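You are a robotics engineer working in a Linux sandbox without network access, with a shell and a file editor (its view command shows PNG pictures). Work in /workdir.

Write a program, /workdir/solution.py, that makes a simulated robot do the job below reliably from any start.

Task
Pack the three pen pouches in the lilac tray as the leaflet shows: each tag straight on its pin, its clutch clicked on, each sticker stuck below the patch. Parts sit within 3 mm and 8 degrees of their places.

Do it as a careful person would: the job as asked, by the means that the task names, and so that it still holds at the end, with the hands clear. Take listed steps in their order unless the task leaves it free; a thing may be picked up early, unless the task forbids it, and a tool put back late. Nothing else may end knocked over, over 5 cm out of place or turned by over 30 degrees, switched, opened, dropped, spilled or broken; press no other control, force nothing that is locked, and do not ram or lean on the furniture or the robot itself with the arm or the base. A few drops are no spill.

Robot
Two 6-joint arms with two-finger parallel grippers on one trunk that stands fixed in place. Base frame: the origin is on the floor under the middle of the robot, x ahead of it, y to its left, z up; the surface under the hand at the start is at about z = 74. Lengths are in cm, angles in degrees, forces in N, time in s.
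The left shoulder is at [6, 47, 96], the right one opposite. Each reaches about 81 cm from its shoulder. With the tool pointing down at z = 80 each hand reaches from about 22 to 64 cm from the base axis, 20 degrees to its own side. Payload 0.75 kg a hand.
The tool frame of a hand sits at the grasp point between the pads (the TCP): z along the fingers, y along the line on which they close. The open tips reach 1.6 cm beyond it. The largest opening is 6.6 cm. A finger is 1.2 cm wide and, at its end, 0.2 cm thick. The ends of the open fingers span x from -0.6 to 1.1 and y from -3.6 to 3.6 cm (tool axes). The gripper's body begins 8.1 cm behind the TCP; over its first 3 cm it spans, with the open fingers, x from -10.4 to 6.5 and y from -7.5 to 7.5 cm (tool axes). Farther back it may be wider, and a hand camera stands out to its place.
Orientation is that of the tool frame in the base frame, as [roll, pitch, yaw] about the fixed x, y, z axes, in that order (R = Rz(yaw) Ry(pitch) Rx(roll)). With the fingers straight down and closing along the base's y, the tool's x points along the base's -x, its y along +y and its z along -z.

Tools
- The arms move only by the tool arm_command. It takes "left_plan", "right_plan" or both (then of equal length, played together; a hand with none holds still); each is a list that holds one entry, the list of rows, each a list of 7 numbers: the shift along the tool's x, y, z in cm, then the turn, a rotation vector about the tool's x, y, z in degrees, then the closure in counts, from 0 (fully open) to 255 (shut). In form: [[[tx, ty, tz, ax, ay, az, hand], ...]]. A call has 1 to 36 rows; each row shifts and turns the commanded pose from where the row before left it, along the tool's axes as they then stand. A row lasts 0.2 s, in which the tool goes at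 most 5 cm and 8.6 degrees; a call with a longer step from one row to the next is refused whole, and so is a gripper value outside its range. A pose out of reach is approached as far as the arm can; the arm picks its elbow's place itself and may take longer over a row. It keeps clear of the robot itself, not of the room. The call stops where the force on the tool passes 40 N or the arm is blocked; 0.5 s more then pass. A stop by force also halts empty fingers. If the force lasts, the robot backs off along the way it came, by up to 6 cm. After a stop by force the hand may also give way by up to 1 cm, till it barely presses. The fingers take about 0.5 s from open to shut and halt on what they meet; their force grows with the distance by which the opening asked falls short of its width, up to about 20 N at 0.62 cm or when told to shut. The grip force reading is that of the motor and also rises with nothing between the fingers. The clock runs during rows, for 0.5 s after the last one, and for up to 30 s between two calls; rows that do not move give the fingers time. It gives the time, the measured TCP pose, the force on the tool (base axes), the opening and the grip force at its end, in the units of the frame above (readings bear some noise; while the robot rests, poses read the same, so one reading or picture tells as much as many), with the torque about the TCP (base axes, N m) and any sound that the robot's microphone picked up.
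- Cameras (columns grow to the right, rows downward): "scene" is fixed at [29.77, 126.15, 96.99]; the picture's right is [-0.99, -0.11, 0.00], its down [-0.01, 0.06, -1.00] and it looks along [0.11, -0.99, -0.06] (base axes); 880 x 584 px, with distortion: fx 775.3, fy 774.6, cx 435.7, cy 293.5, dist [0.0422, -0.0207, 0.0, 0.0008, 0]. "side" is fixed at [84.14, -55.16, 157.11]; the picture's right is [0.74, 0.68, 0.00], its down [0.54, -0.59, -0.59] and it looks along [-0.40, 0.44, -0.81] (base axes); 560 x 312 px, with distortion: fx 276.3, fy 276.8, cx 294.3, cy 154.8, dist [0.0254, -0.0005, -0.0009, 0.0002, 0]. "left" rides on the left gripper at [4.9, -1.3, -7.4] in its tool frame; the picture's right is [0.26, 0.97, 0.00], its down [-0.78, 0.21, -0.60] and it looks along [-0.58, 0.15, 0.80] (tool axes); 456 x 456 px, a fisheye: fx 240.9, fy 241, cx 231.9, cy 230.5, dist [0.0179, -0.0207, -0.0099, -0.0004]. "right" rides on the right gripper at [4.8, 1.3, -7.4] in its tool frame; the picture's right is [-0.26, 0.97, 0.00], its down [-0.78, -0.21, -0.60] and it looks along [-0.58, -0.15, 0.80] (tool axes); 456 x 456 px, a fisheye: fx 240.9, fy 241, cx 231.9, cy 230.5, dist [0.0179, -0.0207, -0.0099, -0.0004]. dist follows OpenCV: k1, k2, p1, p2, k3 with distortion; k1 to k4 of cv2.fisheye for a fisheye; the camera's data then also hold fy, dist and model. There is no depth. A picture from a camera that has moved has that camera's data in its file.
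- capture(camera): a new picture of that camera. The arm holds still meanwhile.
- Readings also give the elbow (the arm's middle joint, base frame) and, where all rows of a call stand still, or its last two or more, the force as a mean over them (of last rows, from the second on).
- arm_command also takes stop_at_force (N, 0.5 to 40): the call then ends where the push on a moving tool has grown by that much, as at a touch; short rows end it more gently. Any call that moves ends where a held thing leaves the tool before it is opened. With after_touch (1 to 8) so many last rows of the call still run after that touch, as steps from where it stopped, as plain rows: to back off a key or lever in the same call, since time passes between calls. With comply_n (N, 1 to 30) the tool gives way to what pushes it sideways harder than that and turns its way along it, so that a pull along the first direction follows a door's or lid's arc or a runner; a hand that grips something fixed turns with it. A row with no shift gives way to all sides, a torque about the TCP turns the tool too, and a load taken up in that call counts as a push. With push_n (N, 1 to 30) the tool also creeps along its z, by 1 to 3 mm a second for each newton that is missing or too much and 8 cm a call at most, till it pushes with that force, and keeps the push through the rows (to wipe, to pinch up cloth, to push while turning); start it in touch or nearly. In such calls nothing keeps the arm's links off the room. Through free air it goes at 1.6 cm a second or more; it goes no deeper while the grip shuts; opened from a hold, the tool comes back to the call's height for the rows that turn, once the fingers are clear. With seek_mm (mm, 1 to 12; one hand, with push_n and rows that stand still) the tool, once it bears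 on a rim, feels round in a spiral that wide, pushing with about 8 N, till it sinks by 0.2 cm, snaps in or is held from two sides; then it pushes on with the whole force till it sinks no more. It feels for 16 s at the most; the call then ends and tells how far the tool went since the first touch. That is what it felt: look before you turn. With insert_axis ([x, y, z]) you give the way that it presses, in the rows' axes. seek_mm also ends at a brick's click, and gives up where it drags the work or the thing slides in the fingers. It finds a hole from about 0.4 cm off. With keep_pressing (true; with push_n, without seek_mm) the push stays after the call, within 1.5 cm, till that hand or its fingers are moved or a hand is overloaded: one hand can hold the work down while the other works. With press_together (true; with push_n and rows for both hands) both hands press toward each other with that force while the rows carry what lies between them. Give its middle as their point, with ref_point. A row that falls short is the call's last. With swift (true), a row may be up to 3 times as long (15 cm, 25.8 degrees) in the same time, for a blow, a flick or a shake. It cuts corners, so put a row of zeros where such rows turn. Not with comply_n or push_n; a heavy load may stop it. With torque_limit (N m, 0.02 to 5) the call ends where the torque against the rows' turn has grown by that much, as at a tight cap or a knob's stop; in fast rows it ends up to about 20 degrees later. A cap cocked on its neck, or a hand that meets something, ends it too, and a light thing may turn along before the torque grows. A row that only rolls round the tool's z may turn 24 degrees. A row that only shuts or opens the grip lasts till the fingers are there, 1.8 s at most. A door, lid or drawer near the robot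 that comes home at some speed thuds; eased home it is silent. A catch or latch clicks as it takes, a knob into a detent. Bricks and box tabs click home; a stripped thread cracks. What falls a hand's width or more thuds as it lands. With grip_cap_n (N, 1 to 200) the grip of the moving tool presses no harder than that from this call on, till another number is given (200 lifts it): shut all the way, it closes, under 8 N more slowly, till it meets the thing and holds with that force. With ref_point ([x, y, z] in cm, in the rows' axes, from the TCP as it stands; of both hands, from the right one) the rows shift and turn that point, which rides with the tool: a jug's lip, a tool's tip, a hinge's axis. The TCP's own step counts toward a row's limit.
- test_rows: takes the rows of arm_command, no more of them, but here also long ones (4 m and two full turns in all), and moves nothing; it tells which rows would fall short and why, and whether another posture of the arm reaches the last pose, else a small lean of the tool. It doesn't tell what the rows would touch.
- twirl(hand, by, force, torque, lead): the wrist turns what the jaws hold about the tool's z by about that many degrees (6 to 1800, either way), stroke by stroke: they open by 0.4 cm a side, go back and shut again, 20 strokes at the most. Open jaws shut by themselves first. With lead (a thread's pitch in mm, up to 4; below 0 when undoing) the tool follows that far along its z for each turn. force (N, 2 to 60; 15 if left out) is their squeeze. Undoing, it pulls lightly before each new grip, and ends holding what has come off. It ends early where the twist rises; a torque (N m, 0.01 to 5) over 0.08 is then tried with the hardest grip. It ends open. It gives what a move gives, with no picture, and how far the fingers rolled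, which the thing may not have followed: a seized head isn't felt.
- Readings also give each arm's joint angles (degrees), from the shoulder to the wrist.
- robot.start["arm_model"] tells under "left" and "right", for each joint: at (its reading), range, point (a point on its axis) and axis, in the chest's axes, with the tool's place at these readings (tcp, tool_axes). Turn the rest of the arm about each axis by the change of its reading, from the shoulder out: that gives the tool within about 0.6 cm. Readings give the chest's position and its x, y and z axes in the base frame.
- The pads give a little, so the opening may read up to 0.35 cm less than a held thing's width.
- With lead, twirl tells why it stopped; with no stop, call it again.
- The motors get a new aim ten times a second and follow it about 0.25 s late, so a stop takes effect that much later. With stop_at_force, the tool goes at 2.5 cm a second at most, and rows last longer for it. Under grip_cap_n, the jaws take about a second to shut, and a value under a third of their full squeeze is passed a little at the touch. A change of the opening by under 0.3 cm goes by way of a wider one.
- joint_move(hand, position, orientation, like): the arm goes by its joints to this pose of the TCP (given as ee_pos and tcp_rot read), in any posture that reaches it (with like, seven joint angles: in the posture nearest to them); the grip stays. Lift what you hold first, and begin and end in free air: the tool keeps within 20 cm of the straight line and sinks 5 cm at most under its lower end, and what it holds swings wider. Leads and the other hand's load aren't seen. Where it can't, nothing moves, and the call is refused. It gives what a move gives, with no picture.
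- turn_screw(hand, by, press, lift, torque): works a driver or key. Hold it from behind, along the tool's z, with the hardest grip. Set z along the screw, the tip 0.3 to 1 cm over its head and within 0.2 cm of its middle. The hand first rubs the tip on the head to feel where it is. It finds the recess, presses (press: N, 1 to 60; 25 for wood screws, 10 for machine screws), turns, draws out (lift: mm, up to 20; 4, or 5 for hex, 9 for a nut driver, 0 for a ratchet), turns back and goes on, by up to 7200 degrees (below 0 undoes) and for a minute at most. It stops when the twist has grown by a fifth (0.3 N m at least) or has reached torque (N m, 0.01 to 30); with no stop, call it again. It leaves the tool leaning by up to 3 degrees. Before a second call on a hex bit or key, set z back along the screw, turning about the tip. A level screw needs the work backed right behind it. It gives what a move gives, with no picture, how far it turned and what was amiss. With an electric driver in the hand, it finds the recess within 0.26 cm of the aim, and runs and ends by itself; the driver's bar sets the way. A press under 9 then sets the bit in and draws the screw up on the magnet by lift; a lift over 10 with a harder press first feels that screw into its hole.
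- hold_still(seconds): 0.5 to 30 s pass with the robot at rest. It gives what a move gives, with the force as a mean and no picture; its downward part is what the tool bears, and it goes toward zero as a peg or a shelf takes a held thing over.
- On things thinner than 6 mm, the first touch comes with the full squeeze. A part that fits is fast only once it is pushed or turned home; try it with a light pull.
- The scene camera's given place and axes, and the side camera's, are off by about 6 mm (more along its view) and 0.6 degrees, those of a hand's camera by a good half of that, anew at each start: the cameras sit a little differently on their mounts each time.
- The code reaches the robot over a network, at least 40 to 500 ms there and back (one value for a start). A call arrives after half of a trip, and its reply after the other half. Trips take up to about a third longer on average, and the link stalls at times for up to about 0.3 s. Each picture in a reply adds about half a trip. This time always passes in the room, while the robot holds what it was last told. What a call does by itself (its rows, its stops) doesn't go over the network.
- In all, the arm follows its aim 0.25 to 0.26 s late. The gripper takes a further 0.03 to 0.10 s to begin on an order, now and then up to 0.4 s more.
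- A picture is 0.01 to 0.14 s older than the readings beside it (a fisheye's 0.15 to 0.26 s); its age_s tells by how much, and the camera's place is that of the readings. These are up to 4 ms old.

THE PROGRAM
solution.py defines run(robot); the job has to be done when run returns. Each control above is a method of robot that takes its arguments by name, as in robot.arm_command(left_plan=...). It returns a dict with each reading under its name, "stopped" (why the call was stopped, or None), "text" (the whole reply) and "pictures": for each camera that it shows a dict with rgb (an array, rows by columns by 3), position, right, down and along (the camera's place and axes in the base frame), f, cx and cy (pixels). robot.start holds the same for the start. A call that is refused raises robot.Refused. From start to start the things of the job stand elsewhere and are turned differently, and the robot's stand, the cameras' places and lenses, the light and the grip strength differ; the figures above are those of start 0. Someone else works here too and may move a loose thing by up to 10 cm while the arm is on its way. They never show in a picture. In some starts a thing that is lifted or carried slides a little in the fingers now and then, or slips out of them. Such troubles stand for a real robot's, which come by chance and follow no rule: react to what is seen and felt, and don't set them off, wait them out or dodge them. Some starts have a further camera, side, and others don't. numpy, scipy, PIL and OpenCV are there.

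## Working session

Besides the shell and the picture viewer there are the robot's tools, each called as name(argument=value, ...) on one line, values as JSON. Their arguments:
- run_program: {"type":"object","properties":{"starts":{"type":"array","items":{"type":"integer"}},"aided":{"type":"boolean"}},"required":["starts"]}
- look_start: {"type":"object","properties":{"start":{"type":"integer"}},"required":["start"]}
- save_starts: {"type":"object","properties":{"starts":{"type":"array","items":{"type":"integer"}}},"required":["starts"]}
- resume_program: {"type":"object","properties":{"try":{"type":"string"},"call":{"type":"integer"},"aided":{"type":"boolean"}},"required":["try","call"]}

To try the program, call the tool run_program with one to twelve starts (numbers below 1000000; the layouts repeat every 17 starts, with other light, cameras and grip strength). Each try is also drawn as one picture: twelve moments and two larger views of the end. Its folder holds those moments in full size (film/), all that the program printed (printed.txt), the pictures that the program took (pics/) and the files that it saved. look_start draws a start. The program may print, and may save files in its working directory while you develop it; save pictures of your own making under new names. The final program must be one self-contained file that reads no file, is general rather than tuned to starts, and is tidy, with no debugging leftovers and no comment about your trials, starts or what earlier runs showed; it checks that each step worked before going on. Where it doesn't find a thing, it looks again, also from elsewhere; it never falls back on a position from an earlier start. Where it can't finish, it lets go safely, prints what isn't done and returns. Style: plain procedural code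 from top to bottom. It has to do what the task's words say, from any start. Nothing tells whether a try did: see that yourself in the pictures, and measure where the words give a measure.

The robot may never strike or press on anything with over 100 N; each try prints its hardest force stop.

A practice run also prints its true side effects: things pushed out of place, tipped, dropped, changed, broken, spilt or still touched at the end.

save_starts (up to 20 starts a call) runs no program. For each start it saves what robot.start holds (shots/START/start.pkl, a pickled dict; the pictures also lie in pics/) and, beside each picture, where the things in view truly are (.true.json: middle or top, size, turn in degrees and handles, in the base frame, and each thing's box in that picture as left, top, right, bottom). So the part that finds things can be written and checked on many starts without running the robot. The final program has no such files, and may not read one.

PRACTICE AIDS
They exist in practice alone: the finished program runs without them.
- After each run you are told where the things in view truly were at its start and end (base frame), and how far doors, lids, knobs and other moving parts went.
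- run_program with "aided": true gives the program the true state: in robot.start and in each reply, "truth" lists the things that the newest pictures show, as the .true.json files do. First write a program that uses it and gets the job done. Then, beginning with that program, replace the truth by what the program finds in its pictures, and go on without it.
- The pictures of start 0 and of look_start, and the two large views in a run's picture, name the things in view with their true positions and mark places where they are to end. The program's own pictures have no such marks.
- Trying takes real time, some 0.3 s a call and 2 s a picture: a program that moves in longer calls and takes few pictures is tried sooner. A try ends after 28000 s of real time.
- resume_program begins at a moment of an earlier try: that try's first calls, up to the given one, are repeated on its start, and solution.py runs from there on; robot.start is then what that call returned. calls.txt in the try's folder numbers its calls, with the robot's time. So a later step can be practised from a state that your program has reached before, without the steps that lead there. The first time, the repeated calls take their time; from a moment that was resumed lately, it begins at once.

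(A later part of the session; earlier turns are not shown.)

```bash
cd /workdir; cat src/00_head.py src/10_frames.py src/20_arm.py src/30_motion.py
```

```text
"""Pack three pen pouches in the tray, then give each its tag, its clutch and its sticker.

Lengths are in cm and angles in radians.  The world frame is the tray's frame as first seen:
its origin is the middle of the tray's top, x points away from the robot and z up.  Each arm's
true pose is learnt from its hand camera's views of the tray, and every grasp and placement is
aimed from close pictures and checked afterwards.
"""
from types import SimpleNamespace

import cv2
import numpy as np
from scipy.optimize import least_squares
from scipy.spatial.transform import Rotation

DEG = np.pi / 180
HANDS = ("right", "left")


# ---------------------------------------------------------------- frames

def frame(position=(0, 0, 0), rotation=None):
    pose = np.eye(4)
    pose[:3, 3] = position
    if rotation is not None:
        pose[:3, :3] = rotation
    return pose


def about_x(angle):
    c, s = np.cos(angle), np.sin(angle)
    return np.array([[1, 0, 0], [0, c, -s], [0, s, c]])


def about_y(angle):
    c, s = np.cos(angle), np.sin(angle)
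    return np.array([[c, 0, s], [0, 1, 0], [-s, 0, c]])


def about_z(angle):
    c, s = np.cos(angle), np.sin(angle)
    return np.array([[c, -s, 0], [s, c, 0], [0, 0, 1]])


def twist(six):
    """The pose for a shift and a rotation vector."""
    return frame(six[:3], cv2.Rodrigues(np.array(six[3:6], float))[0])


def turn_between(a, b):
    """The rotation vector, in world axes, that takes pose a to pose b."""
    return Rotation.from_matrix(b[:3, :3] @ a[:3, :3].T).as_rotvec()


def inverse(pose):
    return frame(-pose[:3, :3].T @ pose[:3, 3], pose[:3, :3].T)


def apply(pose, points):
    return np.asarray(points, float) @ pose[:3, :3].T + pose[:3, 3]


def shifted(pose, shift):
    return frame(pose[:3, 3] + shift, pose[:3, :3])


def raised(pose, height):
    return shifted(pose, (0, 0, height))


def level(position, yaw=0.0):
    return frame(position, about_z(yaw))


def yaw_of(pose):
    return np.arctan2(pose[1, 0], pose[0, 0])


def tilt_of(pose):
    return np.arccos(np.clip(pose[2, 2], -1, 1))


def wrapped(angle):
    return (angle + np.pi) % (2 * np.pi) - np.pi


def pointing(position, yaw=0.0, pitch=0.0):
    """A tool pose with the fingers down, leaning by pitch toward the heading yaw."""
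    return frame(position, about_z(yaw) @ about_y(np.pi - pitch))


# ---------------------------------------------------------------- arm model

JOINTS = [0, 1, 3, 4, 5, 6]
FINGERTIP = (0.35, 0, 1.6)            # the point between the ends of the fingers, from the TCP
# Spread of an arm's unknowns: joint zeros; sag of shoulder, elbow and wrist; camera mount; base.
ERROR_SPREAD = np.r_[np.array([1.5, 1.0, 1.0, 4.0, 4.0, 2.0, 0.4, 0.3, 0.2]) * DEG,
                     0.5, 0.5, 0.8, [0.6 * DEG] * 3, [2.5] * 3, [0.4 * DEG, 0.4 * DEG, 2 * DEG]]
MOUNT, BASE = slice(9, 15), slice(15, 21)
# How far a joint's command leads the joint when it moves down and when it moves up.
SLACK = np.array([[-0.28, -1.55, -0.3, -0.1, -0.3, -0.2], [0.28, 0.15, 0.45, 0.1, -0.1, 0.2]]) * DEG


def new_arm(robot, hand):
    start = robot.start
    model = start["arm_model"][hand]
    points = np.array(model["point"])[JOINTS]
    at = np.array(model["at"])[JOINTS] * DEG
    upper = points[2] - points[1]
    arm = SimpleNamespace(
        robot=robot, hand=hand, side=np.sign(model["axis"][0][2]),
        shoulder=points[1] + start["chest position"], upper=np.linalg.norm(upper),
        bend=np.arctan2(np.hypot(*upper[:2]), upper[2]) - at[1],
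        fore=np.linalg.norm(points[4] - points[2]), wrist=np.linalg.norm(model["tcp"] - points[4]),
        limits=np.array(model["range"])[JOINTS].T * DEG, slack=SLACK.copy(), closure=0,
        errors=np.zeros(len(ERROR_SPREAD)), base=np.eye(4), sightings=[], fingers_seen=False)
    take_readings(arm, start)
    arm.aim = arm.q.copy()
    arm.mount = inverse(forward(arm, arm.q)) @ stated_camera(start["pictures"][hand])
    arm.tips = inverse(arm.mount) @ frame(FINGERTIP)
    return arm


def forward(arm, q):
    """The TCP's pose in the base frame for the joint angles q."""
    swing = about_z(arm.side * q[0])
    a, b = q[1] + arm.bend, q[1] + q[2]
    wrist = arm.shoulder + swing @ (arm.upper * np.sin(a) + arm.fore * np.sin(b), 0,
                                    arm.upper * np.cos(a) + arm.fore * np.cos(b))
    axes = swing @ about_y(b) @ about_z(arm.side * q[3]) @ about_y(q[4]) @ about_z(arm.side * q[5])
    return frame(wrist + arm.wrist * axes[:, 2], axes)


def backward(arm, pose):
    """The joint angles for a TCP pose in the base frame, or for the nearest one within reach."""
    x, y, z = pose[:3, 3] - arm.wrist * pose[:3, 2] - arm.shoulder
    span = np.clip(np.sqrt(x * x + y * y + z * z), 5, arm.upper + arm.fore - 0.01)
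    swing = np.arctan2(y, x)
    lift = np.arccos((arm.upper ** 2 + span ** 2 - arm.fore ** 2) / (2 * arm.upper * span))
    drop = np.arccos((arm.fore ** 2 + span ** 2 - arm.upper ** 2) / (2 * arm.fore * span))
    lean = np.arctan2(np.hypot(x, y), z)
    shoulder = lean - lift - arm.bend
    rest = (about_z(swing) @ about_y(lean + drop)).T @ pose[:3, :3]
    return np.array([arm.side * swing, shoulder, lean + drop - shoulder,
                     arm.side * np.arctan2(rest[1, 2], rest[0, 2]), np.arccos(np.clip(rest[2, 2], -1, 1)),
                     arm.side * np.arctan2(rest[2, 1], -rest[2, 0])])


def jacobian(arm, q):
    pose = forward(arm, q)
    columns = []
    for step in np.eye(6) * 1e-5:
        near = forward(arm, q + step)
        spin = near[:3, :3] @ pose[:3, :3].T
        columns.append(np.r_[near[:3, 3] - pose[:3, 3], spin[2, 1], spin[0, 2], spin[1, 0]] / 1e-5)
    return np.array(columns).T


def sharpened(arm, q, read, turn_error):
    """Blend rounded joint angles with a finer reading of the TCP's pose."""
    pose = forward(arm, q)
    weight = np.repeat([1 / 0.012, 1 / turn_error], 3)
    slope = jacobian(arm, q) * weight[:, None]
    miss = np.r_[read[:3, 3] - pose[:3, 3], turn_between(pose, read)] * weight
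    return q + np.linalg.solve(slope.T @ slope + np.eye(6) / 0.001 ** 2, slope.T @ miss)


def take_readings(arm, reply):
    axes = Rotation.from_euler("xyz", reply[arm.hand + "_tcp_rot"], degrees=True).as_matrix()
    arm.q = sharpened(arm, np.array(reply[arm.hand + "_joint angles"])[JOINTS] * DEG,
                      frame(reply[arm.hand + "_ee_pos"], axes), 0.001)
    arm.opening = reply[arm.hand + "_opening"]
    arm.force = np.array(reply.get(arm.hand + "_mean force", reply[arm.hand + "_wrist_force"]))
    arm.reply = reply


def joint_errors(arm, q, errors):
    """What has to be added to the read joint angles to get the true ones."""
    lean, roll, sag = q[1] + q[2], arm.side * q[3], errors[8] + 0.25 * DEG
    return errors[:6] + (0, errors[6] * (np.sin(q[1] + arm.bend) + 0.6 * np.sin(lean) - 1.3),
                         errors[7] * (np.sin(lean) - 1), -sag * arm.side * np.sin(lean) * np.sin(roll) * np.sin(q[4]),
                         sag * (np.cos(lean) * np.sin(q[4]) + np.sin(lean) * np.cos(roll) * np.cos(q[4])), 0)


def camera_pose(arm, q=None, errors=None):
    """The hand camera's true pose in the world."""
    q = arm.q if q is None else q
    errors = arm.errors if errors is None else errors
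    return (twist(errors[BASE]) @ arm.base @ forward(arm, q + joint_errors(arm, q, errors))
            @ arm.mount @ twist(errors[MOUNT]))


def tip_pose(arm, q=None):
    """The true pose, in the world, of the point between the fingertips."""
    return camera_pose(arm, q) @ arm.tips


def joints_for(arm, tip):
    """The joint readings at which the fingertips are at this world pose."""
    q = backward(arm, inverse(twist(arm.errors[BASE]) @ arm.base) @ tip
                 @ inverse(arm.mount @ twist(arm.errors[MOUNT]) @ arm.tips))
    return q - joint_errors(arm, q - arm.errors[:6], arm.errors)


def ease_of(arm, tip):
    """How far, in degrees, the joints stay from a stretched elbow and from their stops."""
    q = joints_for(arm, tip)
    room = np.minimum(q - arm.limits[0], arm.limits[1] - q)
    return min(room.min(), q[2] - arm.bend - 14 * DEG, q[4] - 8 * DEG) / DEG


# ---------------------------------------------------------------- motion

def play(arm, aims, closure=None, still=2, **options):
    """Lead the arm through joint commands, one row each, and read where it has come to rest."""
    closure = arm.closure if closure is None else closure
    rows, pose = [], forward(arm, arm.aim)
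    for aim in aims:
        following = forward(arm, aim)
        step = inverse(pose) @ following
        rows.append([*step[:3, 3], *Rotation.from_matrix(step[:3, :3]).as_rotvec(degrees=True), closure])
        pose = following
    rows += [[0, 0, 0, 0, 0, 0, closure]] * still
    rows = [[float(value) for value in row] for row in rows]
    for first in range(0, len(rows), 36):
        reply = arm.robot.arm_command(**{arm.hand + "_plan": [rows[first:first + 36]]}, **options)
        take_readings(arm, reply)
        if reply["stopped"]:
            break
    arm.closure = closure
    if reply["stopped"]:
        arm.aim = arm.q.copy()
    elif len(aims):
        arm.aim = np.array(aims[-1])
    return not reply["stopped"]


def in_rows(arm, corners, step):
    """Cut a path through joint space into rows no longer than step, with a soft start and stop."""
    path = np.vstack([corners[:1]] + [np.linspace(a, b, 7)[1:] for a, b in zip(corners[:-1], corners[1:])])
    poses = [forward(arm, q) for q in path]
    needs = [max(np.linalg.norm(b[:3, 3] - a[:3, 3]) / step, np.linalg.norm(turn_between(a, b)) / (7 * DEG),
                 np.abs(change[:3]).max() / (1.5 * step * DEG)) + 1e-6
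             for a, b, change in zip(poses[:-1], poses[1:], np.diff(path, axis=0))]
    marks = np.r_[0, np.cumsum(needs)]
    count = int(marks[-1]) + 4
    speeds = np.minimum(1, (np.minimum(np.arange(count), np.arange(count)[::-1]) + 0.5) / 3)
    reached = np.cumsum(speeds) / speeds.sum() * marks[-1]
    return list(np.stack([np.interp(reached, marks, column) for column in path.T], axis=1))


def learn_slack(arm, before):
    """A joint that has just moved shows where that edge of its slack lies."""
    lead, moved, width = arm.aim - arm.q, arm.q - before, SLACK[1] - SLACK[0]
    low = np.clip(arm.slack[0], lead - width, lead)
    low = np.where(moved > 0.1 * DEG, lead - width, np.where(moved < -0.1 * DEG, lead, low))
    arm.slack = np.array([low, low + width])


def follow(arm, path, step=3.0, **options):
    """Move through joint positions, with each joint's slack taken up."""
    corners, before, q, lead = [arm.aim], arm.q, arm.q, arm.aim - arm.q
    for following in path:
        before, q = q, following
        lead = np.where(q - before > 0, arm.slack[1], arm.slack[0])
        corners.append(q + lead)
    arrived = play(arm, in_rows(arm, corners, step), **options)
    if arrived:
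        learn_slack(arm, before)
    return arrived


def go(arm, *tips, **options):
    arm.meant = tips[-1][:3, :3]
    return follow(arm, [joints_for(arm, tip) for tip in tips], **options)


def rise(arm, height, step=1.0, **options):
    """Lift the fingertips straight up; the joints' slack is taken up first."""
    tip = frame(tip_pose(arm)[:3, 3], arm.meant)
    return go(arm, raised(tip, 0.05), *(raised(tip, height * k / 3) for k in (1, 2, 3)), step=step, **options)


def slide(arm, *shifts, step=0.4, **options):
    """Shift the commanded pose without turning it; small turns would jolt the wrist."""
    pose, aims, before = forward(arm, arm.aim), [], arm.q
    for shift in shifts:
        count = max(1, round(np.linalg.norm(shift) / step))
        aims += [backward(arm, shifted(pose, np.multiply(shift, (k + 1) / count))) for k in range(count)]
        pose = shifted(pose, shift)
    arrived = play(arm, aims, **options)
    if arrived and len(shifts) == 1 and abs(arm.force).max() < 6:
        learn_slack(arm, before)
    return arrived


def miss_of(arm, goal, point=(0, 0, 0)):
    return goal - apply(tip_pose(arm), point)


def sink_to(arm, height, point=(0, 0, 0), within=0.12, steps=4):
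    """Lower a point that rides with the fingertips to a height, or till it meets something."""
    for _ in range(steps):
        left = apply(tip_pose(arm), point)[2] - height
        if left < within or not slide(arm, (0, 0, -max(0.2, 0.85 * left))):
            break
    return apply(tip_pose(arm), point)[2] - height


def home_in(arm, goal, point=(0, 0, 0), tolerance=0.1, tries=10):
    """Bring a point that rides with the fingertips onto a goal from above.

    The joints stick, so a small miss can't be corrected in place: the hand draws back and comes in
    again the same way, with its command shifted by what was missed.
    """
    toward = heading(arm, goal)
    aside = np.array([-np.sin(toward), np.cos(toward), 0])
    for attempt in range(tries):
        miss = miss_of(arm, goal, point)
        if attempt and np.hypot(*miss[:2]) < tolerance * (1 + attempt / 10) and miss[2] < 0.15:
            return True
        shift = miss * (1 if attempt < 3 else 0.6) + (0, 0, 0.15)
        slide(arm, shift * (0, 0, 1) + (0, 0, 2), shift * (1, 1, 0) + 0.9 * aside, -0.9 * aside - (0, 0, 0.8), (0, 0, -1.2))
        sink_to(arm, goal[2], point, within=0.25)
    return False


def set_fingers(arm, opening, **options):
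    closure = int(np.clip(round(255 * (1 - opening / FULL_OPENING)), 0, 255))
    return play(arm, [], closure, still=4, **options)
```

```bash
cd /workdir; cat src/40_camera.py src/45_edges.py src/48_fingers.py
```

```text
# ---------------------------------------------------------------- cameras

def stated_camera(picture):
    u, _, vt = np.linalg.svd(np.array([picture["right"], picture["down"], picture["along"]], float).T)
    return frame(picture["position"], u @ vt)


def view_of(arm, picture):
    arm.q = sharpened(arm, arm.q, stated_camera(picture) @ inverse(arm.mount), 0.0002)
    rgb = picture["rgb"].astype(np.float32)
    view = SimpleNamespace(arm=arm, q=arm.q.copy(), pose=camera_pose(arm), tips=arm.tips, opening=arm.opening,
                           rgb=rgb, grey=255 * np.mean((rgb / 255) ** 1.9, axis=2),
                           focal=np.array([picture["f"], picture["fy"]]),
                           centre=np.array([picture["cx"], picture["cy"]]), dist=picture["dist"])
    rows, columns = np.indices(rgb.shape[:2])
    view.clear = np.float32(np.hypot(columns - view.centre[0], rows - view.centre[1]) < 1.02 * view.focal[0])
    view.clear[:3] = view.clear[-3:] = view.clear[:, :3] = view.clear[:, -3:] = 0
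    mask_fingers(view)
    return view


def look(arm):
    return view_of(arm, arm.robot.capture(camera=arm.hand)["pictures"][arm.hand])


def stretch(view, angle):
    k, square = view.dist, angle * angle
    return 1 + square * (k[0] + square * (k[1] + square * (k[2] + square * k[3])))


def project(view, points):
    """The pixels of world points; those beyond the lens's rim land far outside the picture."""
    local = (np.asarray(points, float) - view.pose[:3, 3]) @ view.pose[:3, :3]
    radius = np.hypot(local[..., :1], local[..., 1:2]) + 1e-9
    angle = np.arctan2(radius, local[..., 2:])
    return view.centre + view.focal * local[..., :2] / radius * np.where(angle < 1.2, angle * stretch(view, angle), 9)


def rays(view, pixels):
    flat = (np.asarray(pixels, float) - view.centre) / view.focal
    radius = angle = np.linalg.norm(flat, axis=-1, keepdims=True) + 1e-9
    for _ in range(8):
        angle = radius / stretch(view, angle)
    return np.concatenate([flat / radius * np.sin(angle), np.cos(angle)], axis=-1) @ view.pose[:3, :3].T


def on_level(view, pixels, height):
    """Where the rays of these pixels meet a level plane."""
    along = rays(view, pixels)
    return view.pose[:3, 3] + along * (height - view.pose[2, 3]) / np.minimum(along[..., 2:], -0.02)


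def sample(image, pixels):
    pixels = np.asarray(pixels, np.float32)
    grid = pixels if pixels.ndim == 3 else pixels.reshape(-1, 1, 2)
    return cv2.remap(image, grid, None, cv2.INTER_LINEAR).reshape(pixels.shape[:-1] + image.shape[2:])


def lattice(half_x, half_y, cell):
    x, y = np.meshgrid(*(np.arange(-round(half / cell), round(half / cell) + 1) * cell for half in (half_x, half_y)),
                       indexing="ij")
    return np.stack([x, y, 0 * x], axis=-1)


def plan_view(view, pose, half_x, half_y, cell):
    """The picture laid flat on the x-y plane of a pose: its colours, where they count, and the places."""
    places = apply(pose, lattice(half_x, half_y, cell))
    pixels = project(view, places)
    return sample(view.rgb, pixels), sample(view.clear, pixels) > 0.9, places


def blurred(image, width):
    return cv2.GaussianBlur(image.astype(np.float32), (0, 0), width)


# ---------------------------------------------------------------- fitting outlines

def outline(corners, spacing, sign=1):
    """Rows of point and direction along a closed line; the side to the left is the brighter for sign 1."""
    corners = np.asarray(corners, float)
    loop = np.vstack([corners, corners[:1]])
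    length = np.r_[0, np.cumsum(np.linalg.norm(np.diff(loop, axis=0), axis=1))]
    count = max(8, round(length[-1] / spacing))
    marks = (np.arange(count) + 0.5) * length[-1] / count
    behind, points, ahead = (np.stack([np.interp(marks + lead, length, column) for column in loop.T], axis=1)
                             for lead in (-0.02, 0, 0.02))
    return np.hstack([points, sign * (ahead - behind) / np.linalg.norm(ahead - behind, axis=1, keepdims=True)])


def circle(x, y, z, radius):
    angles = np.linspace(0, 2 * np.pi, 72, endpoint=False)
    return np.stack([x + radius * np.cos(angles), y + radius * np.sin(angles), z + 0 * angles], axis=1)


def oblong(x, y, z, half_x, half_y, radius):
    """A rectangle with round corners, counter-clockwise."""
    points = circle(0, 0, 0, radius)
    signs = np.repeat([(1, 1, 0), (-1, 1, 0), (-1, -1, 0), (1, -1, 0)], 18, axis=0)
    return points + signs * (half_x - radius, half_y - radius, 0) + (x, y, z)


def find_edges(view, image, pose, edges, reach, least):
    """For each model edge: the nearest fitting step in the image, its normal, and whether there is one."""
    points = apply(pose, edges[:, :3])
    pixels = project(view, points)
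    along = project(view, points + 0.01 * edges[:, 3:] @ pose[:3, :3].T) - pixels
    normals = np.stack([along[:, 1], -along[:, 0]], axis=1) / (np.linalg.norm(along, axis=1, keepdims=True) + 1e-12)
    steps = np.arange(-reach - 1.5, reach + 1.51, 0.5)
    profile = sample(image, pixels[:, None] + steps[:, None] * normals[:, None])
    rise, steps = profile[:, 4:] - profile[:, :-4], steps[2:-2]
    peaks = (rise[:, 1:-1] >= rise[:, :-2]) & (rise[:, 1:-1] > rise[:, 2:])
    best = np.argmax(rise[:, 1:-1] * peaks * np.exp(-0.7 * (steps[1:-1] / reach) ** 2), axis=1)
    rows = np.arange(len(edges))
    before, top, after = (rise[rows, best + k] for k in range(3))
    offsets = steps[best + 1] + np.clip(0.25 * (after - before) / np.maximum(2 * top - before - after, 1e-6), -0.25, 0.25)
    targets = pixels + offsets[:, None] * normals
    visible = sample(view.clear, pixels) > 0.9
    return targets, normals, visible & peaks[rows, best] & (top > least), visible


def fit_outline(view, image, pose, edges, spread, reaches=(6, 3, 2), least=10):
    """Lay a model's edges on those of an image.

    spread says how far the pose may be off along and about its own axes.  The answer holds the pose,
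    its covariance, the number of edges in view and the share of them that were found in place.
    """
    spread, six = np.asarray(spread, float) + 1e-6, np.zeros(6)
    for reach in reaches:
        targets, normals, found, visible = find_edges(view, image, pose @ twist(six), edges, reach, least)
        for softness in (reach / 2, reach / 3, reach / 5):
            misses = [np.sum((project(view, apply(pose @ twist(six + step), edges[:, :3])) - targets) * normals, axis=1)
                      for step in np.vstack([np.zeros(6), np.eye(6) * 1e-4])]
            slope = (np.array(misses[1:]) - misses[0]).T / 1e-4
            weights = found / (1 + (misses[0] / softness) ** 2) ** 2 / 0.5 ** 2
            covariance = np.linalg.inv((slope.T * weights) @ slope + np.diag(spread ** -2))
            six -= covariance @ ((slope.T * weights) @ misses[0] + six / spread ** 2)
    good = found & (np.abs(misses[0]) < 0.9)
    return SimpleNamespace(pose=pose @ twist(six), covariance=covariance, seen=visible.mean(),
                           share=good.sum() / max(visible.sum(), 1), good=good, visible=visible)


def seek_outline(view, image, pose, edges, reach, yaws=(0,), cell=0.06, step=20):
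    """Slide a flat model over the x-y plane of a pose: the best poses first, each with its share of edges."""
    rim = int(np.abs(edges[:, :2]).max() * 1.42 / cell) + 1
    half = np.round(np.broadcast_to(reach, 2) / cell).astype(int)
    pixels = project(view, apply(pose, lattice(*(half + rim) * cell, cell)))
    slopes = np.array(np.gradient(blurred(sample(image, pixels), 1.2))) * 3 * (sample(view.clear, pixels) > 0.9)
    slopes /= np.hypot(step, np.hypot(*slopes))
    scores = []
    for yaw in yaws:
        kernels = np.zeros((2, 2 * rim + 1, 2 * rim + 1), np.float32)
        i, j, _ = np.round(edges[:, :3] @ about_z(yaw).T / cell).astype(int).T + rim
        for kernel, normal in zip(kernels, (edges[:, 3:] @ about_z(yaw + np.pi / 2).T).T):
            np.add.at(kernel, (i, j), normal / len(edges))
        scores.append(sum(cv2.matchTemplate(np.float32(slope), kernel, cv2.TM_CCORR) for slope, kernel in zip(slopes, kernels)))
    best = np.max(scores, axis=0)
    peaks = np.argwhere((best == cv2.dilate(best, np.ones((rim, rim)))) & (best > 0.1))
    found = [(best[i, j], pose @ level([*(np.array([i, j]) - half) * cell, 0], yaws[np.argmax([s[i, j] for s in scores])]))
             for i, j in peaks]
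    return sorted(found, key=lambda each: -each[0])


# ---------------------------------------------------------------- fingers

FULL_OPENING = 6.6
# Cross-sections of a finger from its tip back: z, far and near x, inner and outer y.
FINGER_SECTIONS = np.array([(0, -0.49, 0.49, -0.02, 0.17), (-3.5, -1.75, 1.19, 0.33, 1.71),
                            (-5.2, -2.3, 2.0, 0.5, 3.6), (-6.5, -2.7, 2.7, 0.6, 4.0), (-9.7, -2.7, 2.7, 0.8, 4.0)])


def finger_corners(opening):
    """The corners of both fingers' cross-sections in the fingertips' frame: finger, section, corner."""
    return np.array([[[(x, side * (opening / 2 + y), z) for x in (far, near) for y in (inner, outer)]
                      for z, far, near, inner, outer in FINGER_SECTIONS] for side in (1, -1)])


def finger_edges(opening):
    rows = []
    for side, (tip, middle, *_) in zip((1, -1), finger_corners(opening)):
        for a, b, first, last in ((middle[0], tip[0], 0, 0.9), (tip[0], tip[2], 0.2, 0.8), (tip[3], middle[3], 0.07, 0.7)):
            rows += [np.r_[a + part * (b - a), side * (b - a)] for part in np.linspace(first, last, 12)]
    return np.array(rows)


def mask_out(view, points, margin=2):
    """Mark what lies behind the convex hull of some world points as hidden."""
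    local = (points - view.pose[:3, 3]) @ view.pose[:3, :3]
    local[:, 2] = np.maximum(local[:, 2], 0.3 * np.hypot(local[:, 0], local[:, 1]))
    hull = cv2.convexHull((local[:, :2] / local[:, 2:]).astype(np.float32))[:, 0]
    hull = np.vstack([np.linspace(a, b, 12) for a, b in zip(hull, np.roll(hull, -1, axis=0))])
    angle = np.arctan(np.linalg.norm(hull, axis=1, keepdims=True)) + 1e-9
    pixels = np.int32(np.round(view.centre + view.focal * hull / np.tan(angle) * angle * stretch(view, angle)))
    cv2.fillPoly(view.clear, [pixels], 0)
    cv2.polylines(view.clear, [pixels], True, 0, 2 * margin + 1)


def mask_fingers(view):
    tip = view.pose @ view.tips
    for sections in finger_corners(view.opening):
        for pair in zip(sections[:-1], sections[1:]):
            mask_out(view, apply(tip, np.vstack(pair)))


def locate_fingers(arm, views):
    """Measure where the open fingertips lie before the hand's camera."""
    guess = inverse(arm.mount @ twist(arm.errors[MOUNT])) @ frame(FINGERTIP)
    shifts = []
    for view in views:
        bare = SimpleNamespace(**{**vars(view), "pose": np.eye(4), "clear": np.ones_like(view.clear)})
        fit = fit_outline(bare, view.grey, guess, finger_edges(FULL_OPENING), [0.5] * 3 + [0.003] * 3, (12, 8, 4, 2))
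        if fit.share > 0.75:
            shifts.append(six_of(inverse(guess) @ fit.pose))
    arm.tips = guess @ twist(np.median(shifts, axis=0) if shifts else np.zeros(6))
    arm.fingers_seen = bool(shifts)
```

```bash
cd /workdir; cat src/50_tray.py src/60_things.py; cat tools/dev.py tools/show.py tools/build.sh
```

```text
# ---------------------------------------------------------------- the tray and the arms' calibration

TABLE, BOARD, RAIL = -2.5, -1.6, -0.4                     # heights over the tray's top
TABLE_IN_BASE = 74.0
TRAY_HOLES = np.array([(1.8 * k, y, 0) for y in (4, -4) for k in range(-4, 5)])
HOLE_EDGES = np.vstack([outline(circle(*hole, 0.425), 0.33, -1) for hole in TRAY_HOLES])
TRAY_EDGES = np.vstack([HOLE_EDGES, outline(oblong(0, 0, 0, 9.8, 12.3, 1.2), 0.8)])


def search_tray(view, near, reach):
    """The pose at which the two rows of dark holes fit best within reach of a place, or None."""
    cell = 0.12
    rgb, valid, places = plan_view(view, level(near), reach + 10, reach + 10, cell)
    light = np.log(rgb.mean(axis=2) + 10)
    dark = np.clip(blurred(light, 0.6 / cell) - blurred(light, 0.25 / cell), -0.05, 0.1) * valid
    dark *= blurred(rgb[..., 2] - rgb[..., 1], 0.8 / cell) > -8
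    dark = blurred(dark, 0.15 / cell)
    between = np.array([(1.8 * k + 0.9, y, 0) for y in (4, -4) for k in range(-4, 4)])
    beyond = np.array([(x, y, 0) for x in (9, -9) for y in (4, -4)])
    marks = np.vstack([TRAY_HOLES, between, beyond])
    signs = np.repeat([1, -1, -1], [len(TRAY_HOLES), len(between), len(beyond)])
    size, rim, best = len(dark), round(10 / cell), (0, None)
    for yaw in np.arange(-10, 10.1, 2) * DEG:
        for scale in (0.9, 0.95, 1, 1.05, 1.1):
            offsets = np.round(scale * marks @ about_z(yaw).T / cell).astype(int).clip(-rim, rim) + rim
            score = sum(sign * dark[i:size - 2 * rim + i, j:size - 2 * rim + j] for sign, (i, j, _) in zip(signs, offsets))
            i, j = np.unravel_index(np.argmax(score), score.shape)
            if score[i, j] > best[0]:
                eye = view.pose[:3, 3]
                best = score[i, j], level(eye + (places[i + rim, j + rim] - eye) / scale, yaw)
    return best[1]


def fit_tray(view, guess):
    """The tray's pose near a guess, if both its holes and its rim are found there."""
    spread, fits = [1, 1, 1, 0.08, 0.08, 0.08], []
    for slip in (0, -1.8, 1.8, -3.6, 3.6):
        fit = fit_outline(view, view.grey, guess @ frame((slip, 0, 0)), HOLE_EDGES, spread, (4, 3, 2))
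        fits.append(fit_outline(view, view.grey, fit.pose, TRAY_EDGES, spread, (4, 2, 2)))
    fit = max(fits, key=lambda fit: fit.good.sum())
    rim = slice(len(HOLE_EDGES), None)
    return fit if fit.seen > 0.55 and fit.share > 0.7 and fit.good[rim].sum() > 0.7 * fit.visible[rim].sum() > 20 else None


def six_of(pose):
    return np.r_[pose[:3, 3], cv2.Rodrigues(pose[:3, :3])[0].ravel()]


def add_sighting(view, fit):
    doubt = 4 * fit.covariance + np.diag([0.03] * 3 + [0.07 * DEG] * 3) ** 2
    view.arm.sightings.append((view.q, inverse(view.pose) @ fit.pose, np.linalg.inv(np.linalg.cholesky(doubt))))
    refit(view.arm)
    view.pose = camera_pose(view.arm, view.q)


def refit(arm):
    """Choose the arm's errors so that its views agree on where the tray and its own fingertips are."""
    def misses(errors):
        fingers = ((arm.mount @ twist(errors[MOUNT]) @ arm.tips)[:3, 3] - FINGERTIP) / 0.04
        return np.concatenate([errors / ERROR_SPREAD, fingers * arm.fingers_seen]
                              + [weight @ six_of(camera_pose(arm, q, errors) @ seen) for q, seen, weight in arm.sightings])

    arm.errors = least_squares(misses, arm.errors, loss="soft_l1", f_scale=2, x_scale=ERROR_SPREAD, max_nfev=15).x
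    if not arm.fingers_seen:
        arm.tips = inverse(arm.mount @ twist(arm.errors[MOUNT])) @ frame(FINGERTIP)


def backed(pose, distance):
    """A tool pose drawn back along its fingers."""
    return pose @ frame((0, 0, -distance))


def heading(arm, place):
    """The direction from the arm's shoulder to a place."""
    x, y, _ = place - apply(arm.base, arm.shoulder)
    return np.arctan2(y, x)


def find_tray(arms):
    """Look over the table till the tray is seen, and put the world's origin on it."""
    arm, height = arms["right"], TABLE_IN_BASE - TABLE
    for x, y in ((46, -12), (44, -28), (44, 2), (52, -20), (36, -12)):
        place = np.array([x, y, height])
        go(arm, backed(pointing(place, heading(arm, place) / 2, 25 * DEG), 18))
        view = look(arm)
        guess = search_tray(view, place, 18)
        fit = None if guess is None else fit_tray(view, guess)
        if fit:
            for each in arms.values():
                each.base = inverse(level([*fit.pose[:2, 3], height]))
            return True
    return False


def calibrate(arm, count=9):
    """Look at the tray from postures that differ as much as they can."""
    choices, views = [], []
    for yaw in np.arange(-75, 76, 25) * DEG:
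        for pitch in np.arange(0, 61, 15) * DEG:
            for roll in np.array([-20, 0, 20]) * DEG:
                axes = pointing((0, 0, 0), yaw, pitch) @ frame(rotation=about_x(roll))
                for distance in range(11, 40, 2):
                    tip = backed(axes, distance)
                    if tip[2, 3] > 9 and ease_of(arm, tip) > 12:
                        choices.append((tip, joints_for(arm, tip), distance))
                        break
    nearest = min(distance for _, _, distance in choices)
    choices = [choice for choice in choices if choice[2] <= nearest + 7]
    joints = np.array([q for _, q, _ in choices]) * (2, 2, 2, 1, 1, 0.5)
    gaps = -np.linalg.norm(joints - joints.mean(axis=0), axis=1)
    for attempt in range(2 * count):
        pick = np.argmax(gaps)
        spans = np.linalg.norm(joints - joints[pick], axis=1)
        gaps = np.minimum(gaps, spans) if attempt else spans
        follow(arm, [choices[pick][1]])
        view = look(arm)
        guess = search_tray(view, np.zeros(3), 6) if len(arm.sightings) < 4 else np.eye(4)
        fit = None if guess is None else fit_tray(view, guess)
        if fit:
            add_sighting(view, fit)
        views.append(view)
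        if len(arm.sightings) >= count:
            break
    locate_fingers(arm, views)
    refit(arm)
    return len(arm.sightings) >= 3


def park(arm):
    go(arm, pointing(apply(arm.base, (26, -47 * arm.side, 100))))


# ---------------------------------------------------------------- the things

# Each thing's frame lies in the middle of its top, with x toward the pin or the hole.
POUCH_HALF, POUCH_HEIGHT, PIN_HEIGHT = (8.25, 2.6), 3.2, 0.95
PIN_AT, PATCH_AT, STICKER_AT = 6.2, -0.4, -5.1
PATCH_EDGES = outline(oblong(PATCH_AT, 0, 0, 1.75, 1.75, 0.02), 0.2)
HOLE_AT, TAG_THICKNESS = 1.28, 0.1
STICKER_RADIUS, STICKER_THICKNESS = 1.7, 0.3
CLUTCH_RADIUS, CLUTCH_HEIGHT = 0.75, 1.3


def free_arcs(discs, spacing, sign, holes=()):
    """The outline of a union of discs, without what lies in the holes."""
    rows = np.vstack([outline(circle(x, y, 0, radius), spacing, sign) for x, y, radius in discs])
    for x, y, radius in (*discs, *holes):
        rows = rows[np.hypot(rows[:, 0] - x, rows[:, 1] - y) > radius - 0.01]
    return rows


def leaf_lines():
    """Both edges of the dark line round each of a tag's four leaves."""
    leaf = np.vstack([(1.2, 0.56, 0), circle(2.03, 1.09, 0, 0.52)[np.r_[54:72, 0:18]],
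                      circle(1.53, 1.75, 0, 0.52)[np.r_[70:72, 0:35]], (0.86, 1.15, 0)])
    lines = np.vstack([outline(leaf * (sx, sy, 1), 0.2, sx * sy) for sx in (1, -1) for sy in (1, -1)])
    lines = lines[np.hypot(lines[:, 0], lines[:, 1]) > 1.8]
    inward = 0.05 * lines[:, 3:] @ about_z(np.pi / 2).T
    return np.vstack([np.hstack([lines[:, :3] + sign * inward, sign * lines[:, 3:]]) for sign in (1, -1)])


MOON, MOON_BITE = (0.22, 0.06, 0.73), (0.42, -0.28, 0.62)
TAG_PRINT = np.vstack([free_arcs([(0, 0, 1.6)], 0.14, -1, [(HOLE_AT, 0, 0.45)]),
                       free_arcs([MOON], 0.12, 1, [(*MOON_BITE[:2], 0.72)]),
                       [row for row in free_arcs([MOON_BITE], 0.12, -1) if np.hypot(*(row[:2] - MOON[:2])) < 0.6]])
TAG_EDGES = np.vstack([leaf_lines(), TAG_PRINT])
STICKER_EDGES = np.vstack([outline(circle(0, 0, 0, radius), 0.14, sign) for radius, sign in ((0.92, 1), (1.56, -1))])


CLUTCH_HULL = np.vstack([circle(0, 0, -CLUTCH_HEIGHT, CLUTCH_RADIUS)]
                        + [circle(0, 0, -0.2 * part ** 2, CLUTCH_RADIUS * part) for part in (0.3, 0.6, 0.8, 1)])


def silhouette(view, pose, hull, spacing=0.08):
    """The outline of a convex body as this view sees it."""
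    local = apply(inverse(view.pose) @ pose, hull)
    order = cv2.convexHull(np.float32(local[:, :2] / local[:, 2:]), clockwise=True, returnPoints=False)[:, 0]
    return outline(hull[order], spacing)


def yellowness(view):
    red, green, blue = np.moveaxis(255 * (view.rgb / 255) ** 1.9, 2, 0)
    return (red + green) / 2 - 3 * blue


from core import *
import core,pickle,copy
np.set_printoptions(precision=2,suppress=True,linewidth=200)
def strip(v):
    w=copy.copy(v);w.hand=v.arm.hand;w.tips=v.arm.tips.copy();w.mount=v.arm.mount.copy();w.arm=None;w.rgb=v.rgb.astype(np.uint8);w.grey=None;w.clear=v.clear.astype(np.uint8);return w
def unstrip(w):
    w.rgb=w.rgb.astype(np.float32);w.grey=255*((w.rgb/255)**1.9).mean(2);w.clear=w.clear.astype(np.float32);return w
def save_arms(arms,path):
    pickle.dump({h:{k:v for k,v in vars(a).items() if k not in('robot','other','reply')} for h,a in arms.items()},open(path,'wb'))
def load_arms(robot,path):
    arms={h:SimpleNamespace(robot=robot,**d) for h,d in pickle.load(open(path,'rb')).items()}
    return arms
def truth(r,name=''):
    T=r['truth'];out={}
    if isinstance(T,dict): T=[t for v in T.values() for t in (v['things'] if isinstance(v,dict) else v)]
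    for t in T:
        if name in t['name']: out[(t['name'],tuple(t['centre']))]=t
    return list(out.values())
C0=np.array([43.3,-12.5,76.5])
class Lab:
    def __init__(s,robot,path,c=C0):
        s.robot=robot;s.arms=load_arms(robot,path);s.log=[];s.c=np.array(c)
    def shot(s,a,name,*names,info=None):
        r=s.robot.capture(camera=a.hand);v=view_of(a,r['pictures'][a.hand]);T=[]
        for n in names:
            for t in truth(r,n):
                T.append(t);print('   T',t['name'],np.array(t['centre'])-s.c,{k:t[k] for k in t if k not in('name','centre','box','size')})
        s.log.append((name,strip(v),dict(info=info,truth=truth(r) if 'truth' in r else None)));return v
    def say(s,a,name):
        T=tip_pose(a);r=a.reply
        extra=[l for l in r['text'].split('\n') if not l.startswith(('left','right','chest','time_s'))]
        print(name,'tip',T[:3,3],'lead',(a.aim-a.q)/DEG,'F',a.force,'open',a.opening,'ff',r[a.hand+'_finger_force'],r['stopped'],extra)
    def end(s):
        pickle.dump(s.log,open('log.pkl','wb'));save_arms(s.arms,'arms.pkl')
class Counted:
    def __init__(s,robot,count): s.r=robot;s.n=count;s.states={};s.replies={};s.arms=None;s.start=robot.start;s.Refused=robot.Refused;s.extra=lambda:None
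    def keep(s):
        if s.arms: s.states[s.n]=pickle.dumps({h:{k:v for k,v in vars(a).items() if k not in('robot','other','reply')} for h,a in s.arms.items()})
    def __getattr__(s,name):
        f=getattr(s.r,name)
        def g(**k):
            s.keep();s.n+=1;r=f(**k);s.replies[s.n]={k:v for k,v in r.items() if k not in('pictures','truth')};return r
        return g
class Lab2(Lab):
    def __init__(s,robot,run,call,c=C0):
        import os
        s.robot=Counted(robot,call);s.log=[];s.c=np.array(c);p=f'/workdir/runs/{run}/'
        D=pickle.loads(pickle.load(open(p+'states.pkl','rb'))[call]) if os.path.exists(p+'states.pkl') else pickle.load(open(p+'arms.pkl','rb'))
        s.arms={h:SimpleNamespace(robot=s.robot,**d) for h,d in D.items()};s.robot.arms=s.arms
        for a in s.arms.values():
            if not hasattr(a,'meant'): a.meant=tip_pose(a)[:3,:3]
    def shot(s,a,name,*names,info=None,near=None):
        r=s.robot.capture(camera=a.hand);v=view_of(a,r['pictures'][a.hand]);near=tip_pose(a)[:3,3] if near is None else near
        for n in names:
            T=[t for t in truth(r,n) if 'leaflet' not in t['name']]
            if not T: print('   T no',n);continue
            t=min(T,key=lambda t:np.linalg.norm(t['centre']-s.c-near));print('   T',n,np.array(t['centre'])-s.c,'yaw',t['yaw']+90,'tilt',t['tilt'],np.array(t['foot_top_z'])-76.5)
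        s.log.append((name,strip(v),dict(info=info,truth=truth(r) if 'truth' in r else None)));return v
    def say(s,a,name):
        T=tip_pose(a);r=a.reply
        extra=[l for l in r['text'].split('\n') if not l.startswith(('left','right','chest','time_s'))]
        print(s.robot.n,name,T[:3,3],'lead',np.round((a.aim-a.q)/DEG,1),'F',np.round(a.force,1),'o',a.opening,r['stopped'] or '',extra or '')
    def end(s):
        s.robot.keep();pickle.dump(s.log,open('log.pkl','wb'));pickle.dump(s.robot.states,open('states.pkl','wb'));pickle.dump(s.robot.replies,open('replies.pkl','wb'));print('calls',s.robot.n)
def S(T): return six_of(T)*[1,1,1,57.3,57.3,57.3]
def patch(v,T=level((0,0,2))):
    r=seek_outline(v,v.grey,T,PATCH_EDGES,1,np.arange(-4,5,2)*DEG)
    f=fit_outline(v,v.grey,r[0][1],PATCH_EDGES,[.5,.5,.5,.005,.005,.1],(4,2,2))
    if f.share<.9 or f.seen<.9: print('  patch',f.share,f.seen)
    return f.pose
def tagfit(v,T,tilt=.1):
    r=seek_outline(v,v.grey,T,TAG_EDGES,1,np.arange(-12,13,3)*DEG)
    f=fit_outline(v,v.grey,r[0][1],TAG_EDGES,[.5,.5,.3,tilt,tilt,.1],(4,2,2))
    if f.share<.75: print('  tag',f.share,f.seen)
    return f.pose
def clfit(v,T,spread=[.3,.3,.04,.02,.02,0]):
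    w=copy.copy(v);w.clear=np.ones_like(v.clear);im=yellowness(v)
    for rs in((8,4),(3,2)):
        f=fit_outline(w,im,T,silhouette(v,T,CLUTCH_HULL),spread,rs,1.5);T=f.pose
    if f.share<.8: print('  clutch',f.share)
    return T
def stfit(v,T,spread=[.5,.5,.3,.05,.05,0]):
    r=seek_outline(v,v.grey,T,STICKER_EDGES,1)
    f=fit_outline(v,v.grey,r[0][1],STICKER_EDGES,spread,(4,2,2))
    if f.share<.85: print('  sticker',f.share,f.seen)
    return f.pose
def touch(a,low,point=(0,0,0),push=2.,step=.2):
    f0=a.force[2]
    for k in range(25):
        slide(a,(0,0,-step))
        if k==0: f0=max(f0,a.force[2]) if f0<0 else f0
        if a.force[2]>f0+push or apply(tip_pose(a),point)[2]<low: break
    return apply(tip_pose(a),point)[2]
import sys;sys.path.insert(0,'/workdir/tools')
from core import *
from mont import mont
def draw(view,items,sc=2,gamma=0.7,crop=None):
    """items: (pose,edges or points,colour[,good])"""
    im=(255*(view.rgb/255)**gamma).astype(np.uint8)[...,::-1]
    im=cv2.resize(im,None,fx=sc,fy=sc,interpolation=cv2.INTER_CUBIC)
    for it in items:
        uv=(project(view,apply(it[0],np.asarray(it[1])[:,:3]))+0.5)*sc-0.5
        for k,p in enumerate(uv):
            c=it[2] if len(it)<4 or it[3][k] else (0,0,255)
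            if abs(p).max()<5000: cv2.circle(im,(int(p[0]*16),int(p[1]*16)),14,c,-1,cv2.LINE_AA,4)
    if crop is not None:
        c,r=crop;c=np.clip(np.round(np.array(c)*sc).astype(int),r*sc,(456-r)*sc);im=im[c[1]-r*sc:c[1]+r*sc,c[0]-r*sc:c[0]+r*sc]
    return np.ascontiguousarray(im[::-1,::-1])
def flat(view,pose,hx,hy,cell,gamma=0.8):
    P=apply(pose,lattice(hx,hy,cell));uv=project(view,P).astype(np.float32)
    a=np.clip(cv2.remap(view.rgb,uv,None,cv2.INTER_CUBIC),0,255)
    return np.ascontiguousarray((255*(a/255)**gamma).astype(np.uint8)[::-1,::-1,::-1])
class Fake:
    def __init__(s,start): s.start=start
#!/bin/sh
cd /workdir; cat src/[0-9]*.py > tools/core.py
```

```bash
cd /workdir; ls shots shots/0 shots/0/pics start0/pics; cat tools/tr.py tools/lg.py tools/pv.py tools/mont.py; python tools/tr.py 0; cat solution.py
```

```text
shots:
0
1
10
11
12
13
14
15
16
2
3
4
5
6
7
8
9

shots/0:
pics
start.pkl

shots/0/pics:
000_left.json
000_left.png
000_left.true.json
000_right.json
000_right.png
000_right.true.json
000_scene.json
000_scene.png
000_scene.true.json
000_side.json
000_side.png
000_side.true.json

start0/pics:
000_left.json
000_left.png
000_right.json
000_right.png
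000_scene.json
000_scene.png
000_side.json
000_side.png
import json,glob,pickle
def truth(s):
    T={}
    for f in glob.glob(f'/workdir/shots/{s}/pics/*.true.json'):
        for t in json.load(open(f))['things']:
            T[(t['name'],tuple(t['centre']))]=t
    return sorted(T.values(),key=lambda t:(t['name'],t['centre']))
if __name__=='__main__':
    import sys
    for s in map(int,sys.argv[1:]):
        d=pickle.load(open(f'/workdir/shots/{s}/start.pkl','rb'))
        print('==',s,d['chest position'],d['chest axes'][0],d['left_ee_pos'],d['right_ee_pos'],list(d['pictures']), d['pictures']['scene']['position'], d['pictures']['side']['position'])
        for t in truth(s): print('  ',t['name'],t['centre'],t['size'],t['yaw'],t['tilt'],t['foot_top_z'],{k:v for k,v in t.items() if k not in('name','centre','size','yaw','tilt','foot_top_z','box')} or '')
from show import *; from dev import *
import sys
run=sys.argv[1];idx=[int(x) for x in sys.argv[2].split(',')] if len(sys.argv)>2 and sys.argv[2]!='all' else None
r=int(sys.argv[3]) if len(sys.argv)>3 else 228
L=pickle.load(open(f'runs/{run}/log.pkl','rb'));o=[];lab=[]
for k,(n,v,p) in enumerate(L):
    if idx and k not in idx: continue
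    v=unstrip(v);c=project(v,(v.pose@v.tips)[:3,3]) if r<228 else (228,228)
    o.append(cv2.resize(draw(v,[],3,0.7,(c,r)),(420,420),interpolation=cv2.INTER_AREA));lab.append(f'{k} {n}')
mont(o,'v/a.png',3 if len(o)<=6 else 4,1 if len(o)<=8 else .8,lab)
import sys,glob,cv2;sys.path.insert(0,'/workdir/tools')
from mont import mont
import numpy as np
fs=sorted(f for f in glob.glob(f'/workdir/runs/{sys.argv[1]}/pics/*.png') if 'scene' not in f and 'side' not in f)
a,b=(int(sys.argv[2]),int(sys.argv[3])) if len(sys.argv)>3 else (-8,None)
fs=fs[a:b or None][::int(sys.argv[4]) if len(sys.argv)>4 else 1]
mont([(255*(cv2.imread(f)[::-1,::-1]/255)**.75).astype(np.uint8) for f in fs],'/workdir/v/a.png',4,.85 if len(fs)<=8 else .7,[f.split('/')[-1][:-4] for f in fs])
import cv2,numpy as np,sys
def mont(ims,out,cols=3,sc=1.0,labels=None):
    o=[]
    for i,a in enumerate(ims):
        a=cv2.resize(np.ascontiguousarray(a),None,fx=sc,fy=sc,interpolation=cv2.INTER_CUBIC)
        cv2.putText(a,str(labels[i] if labels else i),(5,20),0,0.6,(0,255,255),2); o.append(a)
    H=max(a.shape[0] for a in o);W=max(a.shape[1] for a in o)
    o=[cv2.copyMakeBorder(a,0,H-a.shape[0],0,W-a.shape[1],0) for a in o]
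    while len(o)%cols: o.append(o[0]*0)
    cv2.imwrite(out,np.vstack([np.hstack(o[i:i+cols]) for i in range(0,len(o),cols)]))
== 0 [0.01, -0.0, 95.99] [1.0, 0.0, 0.0] [33.36, 11.73, 101.57] [26.87, -10.71, 107.3] ['scene', 'right', 'left', 'side'] [ 29.77 126.15  96.99] [ 84.14 -55.16 157.11]
   black pen pouch [42.1, 14.0, 77.0] [5.2, 16.5, 4.2] -88.0 0 [74.9, 79.0] 
   blue pen pouch [42.5, 5.5, 77.0] [5.2, 16.5, 4.2] -91.0 0 [74.9, 79.0] 
   domed sticker [35.9, -46.1, 76.3] [3.4, 3.4, 0.3] -90.0 0 [76.1, 76.4] 
   domed sticker [42.5, -46.1, 76.3] [3.4, 3.4, 0.3] -90.0 0 [76.1, 76.4] 
   domed sticker [49.1, -46.1, 76.3] [3.4, 3.4, 0.3] -90.0 0 [76.1, 76.4] 
   green work board [42.5, -12.5, 75.0] [78.0, 24.0, 2.1] -90.0 0 [74.0, 76.1] 
   lilac packing tray [43.3, -12.5, 75.7] [24.6, 19.6, 1.6] -90.0 0 [74.9, 76.5] 
   pin clutch [31.9, -47.5, 75.5] [1.5, 1.5, 1.3] 128.0 0 [74.9, 76.2] 
   pin clutch [45.8, -39.8, 75.5] [1.5, 1.5, 1.3] 151.0 0 [74.9, 76.2] 
   pin clutch [59.0, -52.7, 74.6] [1.5, 1.5, 1.3] -105.0 0 [74.0, 75.3] 
   red pen pouch [47.0, 30.0, 76.1] [5.2, 16.5, 4.2] -83.0 0 [74.0, 78.1] 
   small hang tag [35.9, -31.5, 76.2] [4.8, 5.4, 0.1] -87.0 0 [76.1, 76.2] 
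   small hang tag [42.5, -31.5, 76.2] [4.8, 5.4, 0.1] -94.0 0 [76.1, 76.2] 
   small hang tag [49.1, -31.5, 76.2] [4.8, 5.4, 0.1] -88.0 0 [76.1, 76.2] 
import sys;sys.path.insert(0,'/workdir/tools')
from dev import *
def run(robot):
    L=Lab2(robot,'029_start0',203);a=L.arms['right']
    try: main(L,a)
    finally: L.end()
def main(L,a):
    T=level((-.6,-26.2,-1.5))
    for x,yaw,p,cap in((0,38.4,0,6),(0,38.4,0,20),(-1.53,0,0,6),(0,38.4,6,6),(0,90,0,6)):
        T=tagfit(L.shot(a,'flat'),T,.01);print(x,yaw,p,cap,S(T));T=level(T[:3,3],yaw_of(T))
        grip=level((x,0,0),yaw*DEG)@pointing((0.1+.5*np.sin(p*DEG),0,-0.1+.6*np.sin(p*DEG)),0,p*DEG);G=T@grip
        set_fingers(a,6.6);go(a,raised(G,3),raised(G,2));home_in(a,G[:3,3]+(0,0,0.5));touch(a,-2,push=1.5);set_fingers(a,0,grip_cap_n=cap);set_fingers(a,0);L.say(a,' shut')
        rise(a,2.5);play(a,[],still=20);v=L.shot(a,'held','hang tag');print(' ',a.opening)
        if a.opening>3: print(S(grip@inverse(tip_pose(a))@tagfit(v,tip_pose(a)@inverse(grip))))
        go(a,raised(G,1.2));touch(a,G[2,3]+.2);set_fingers(a,6.6);rise(a,2.5)
```

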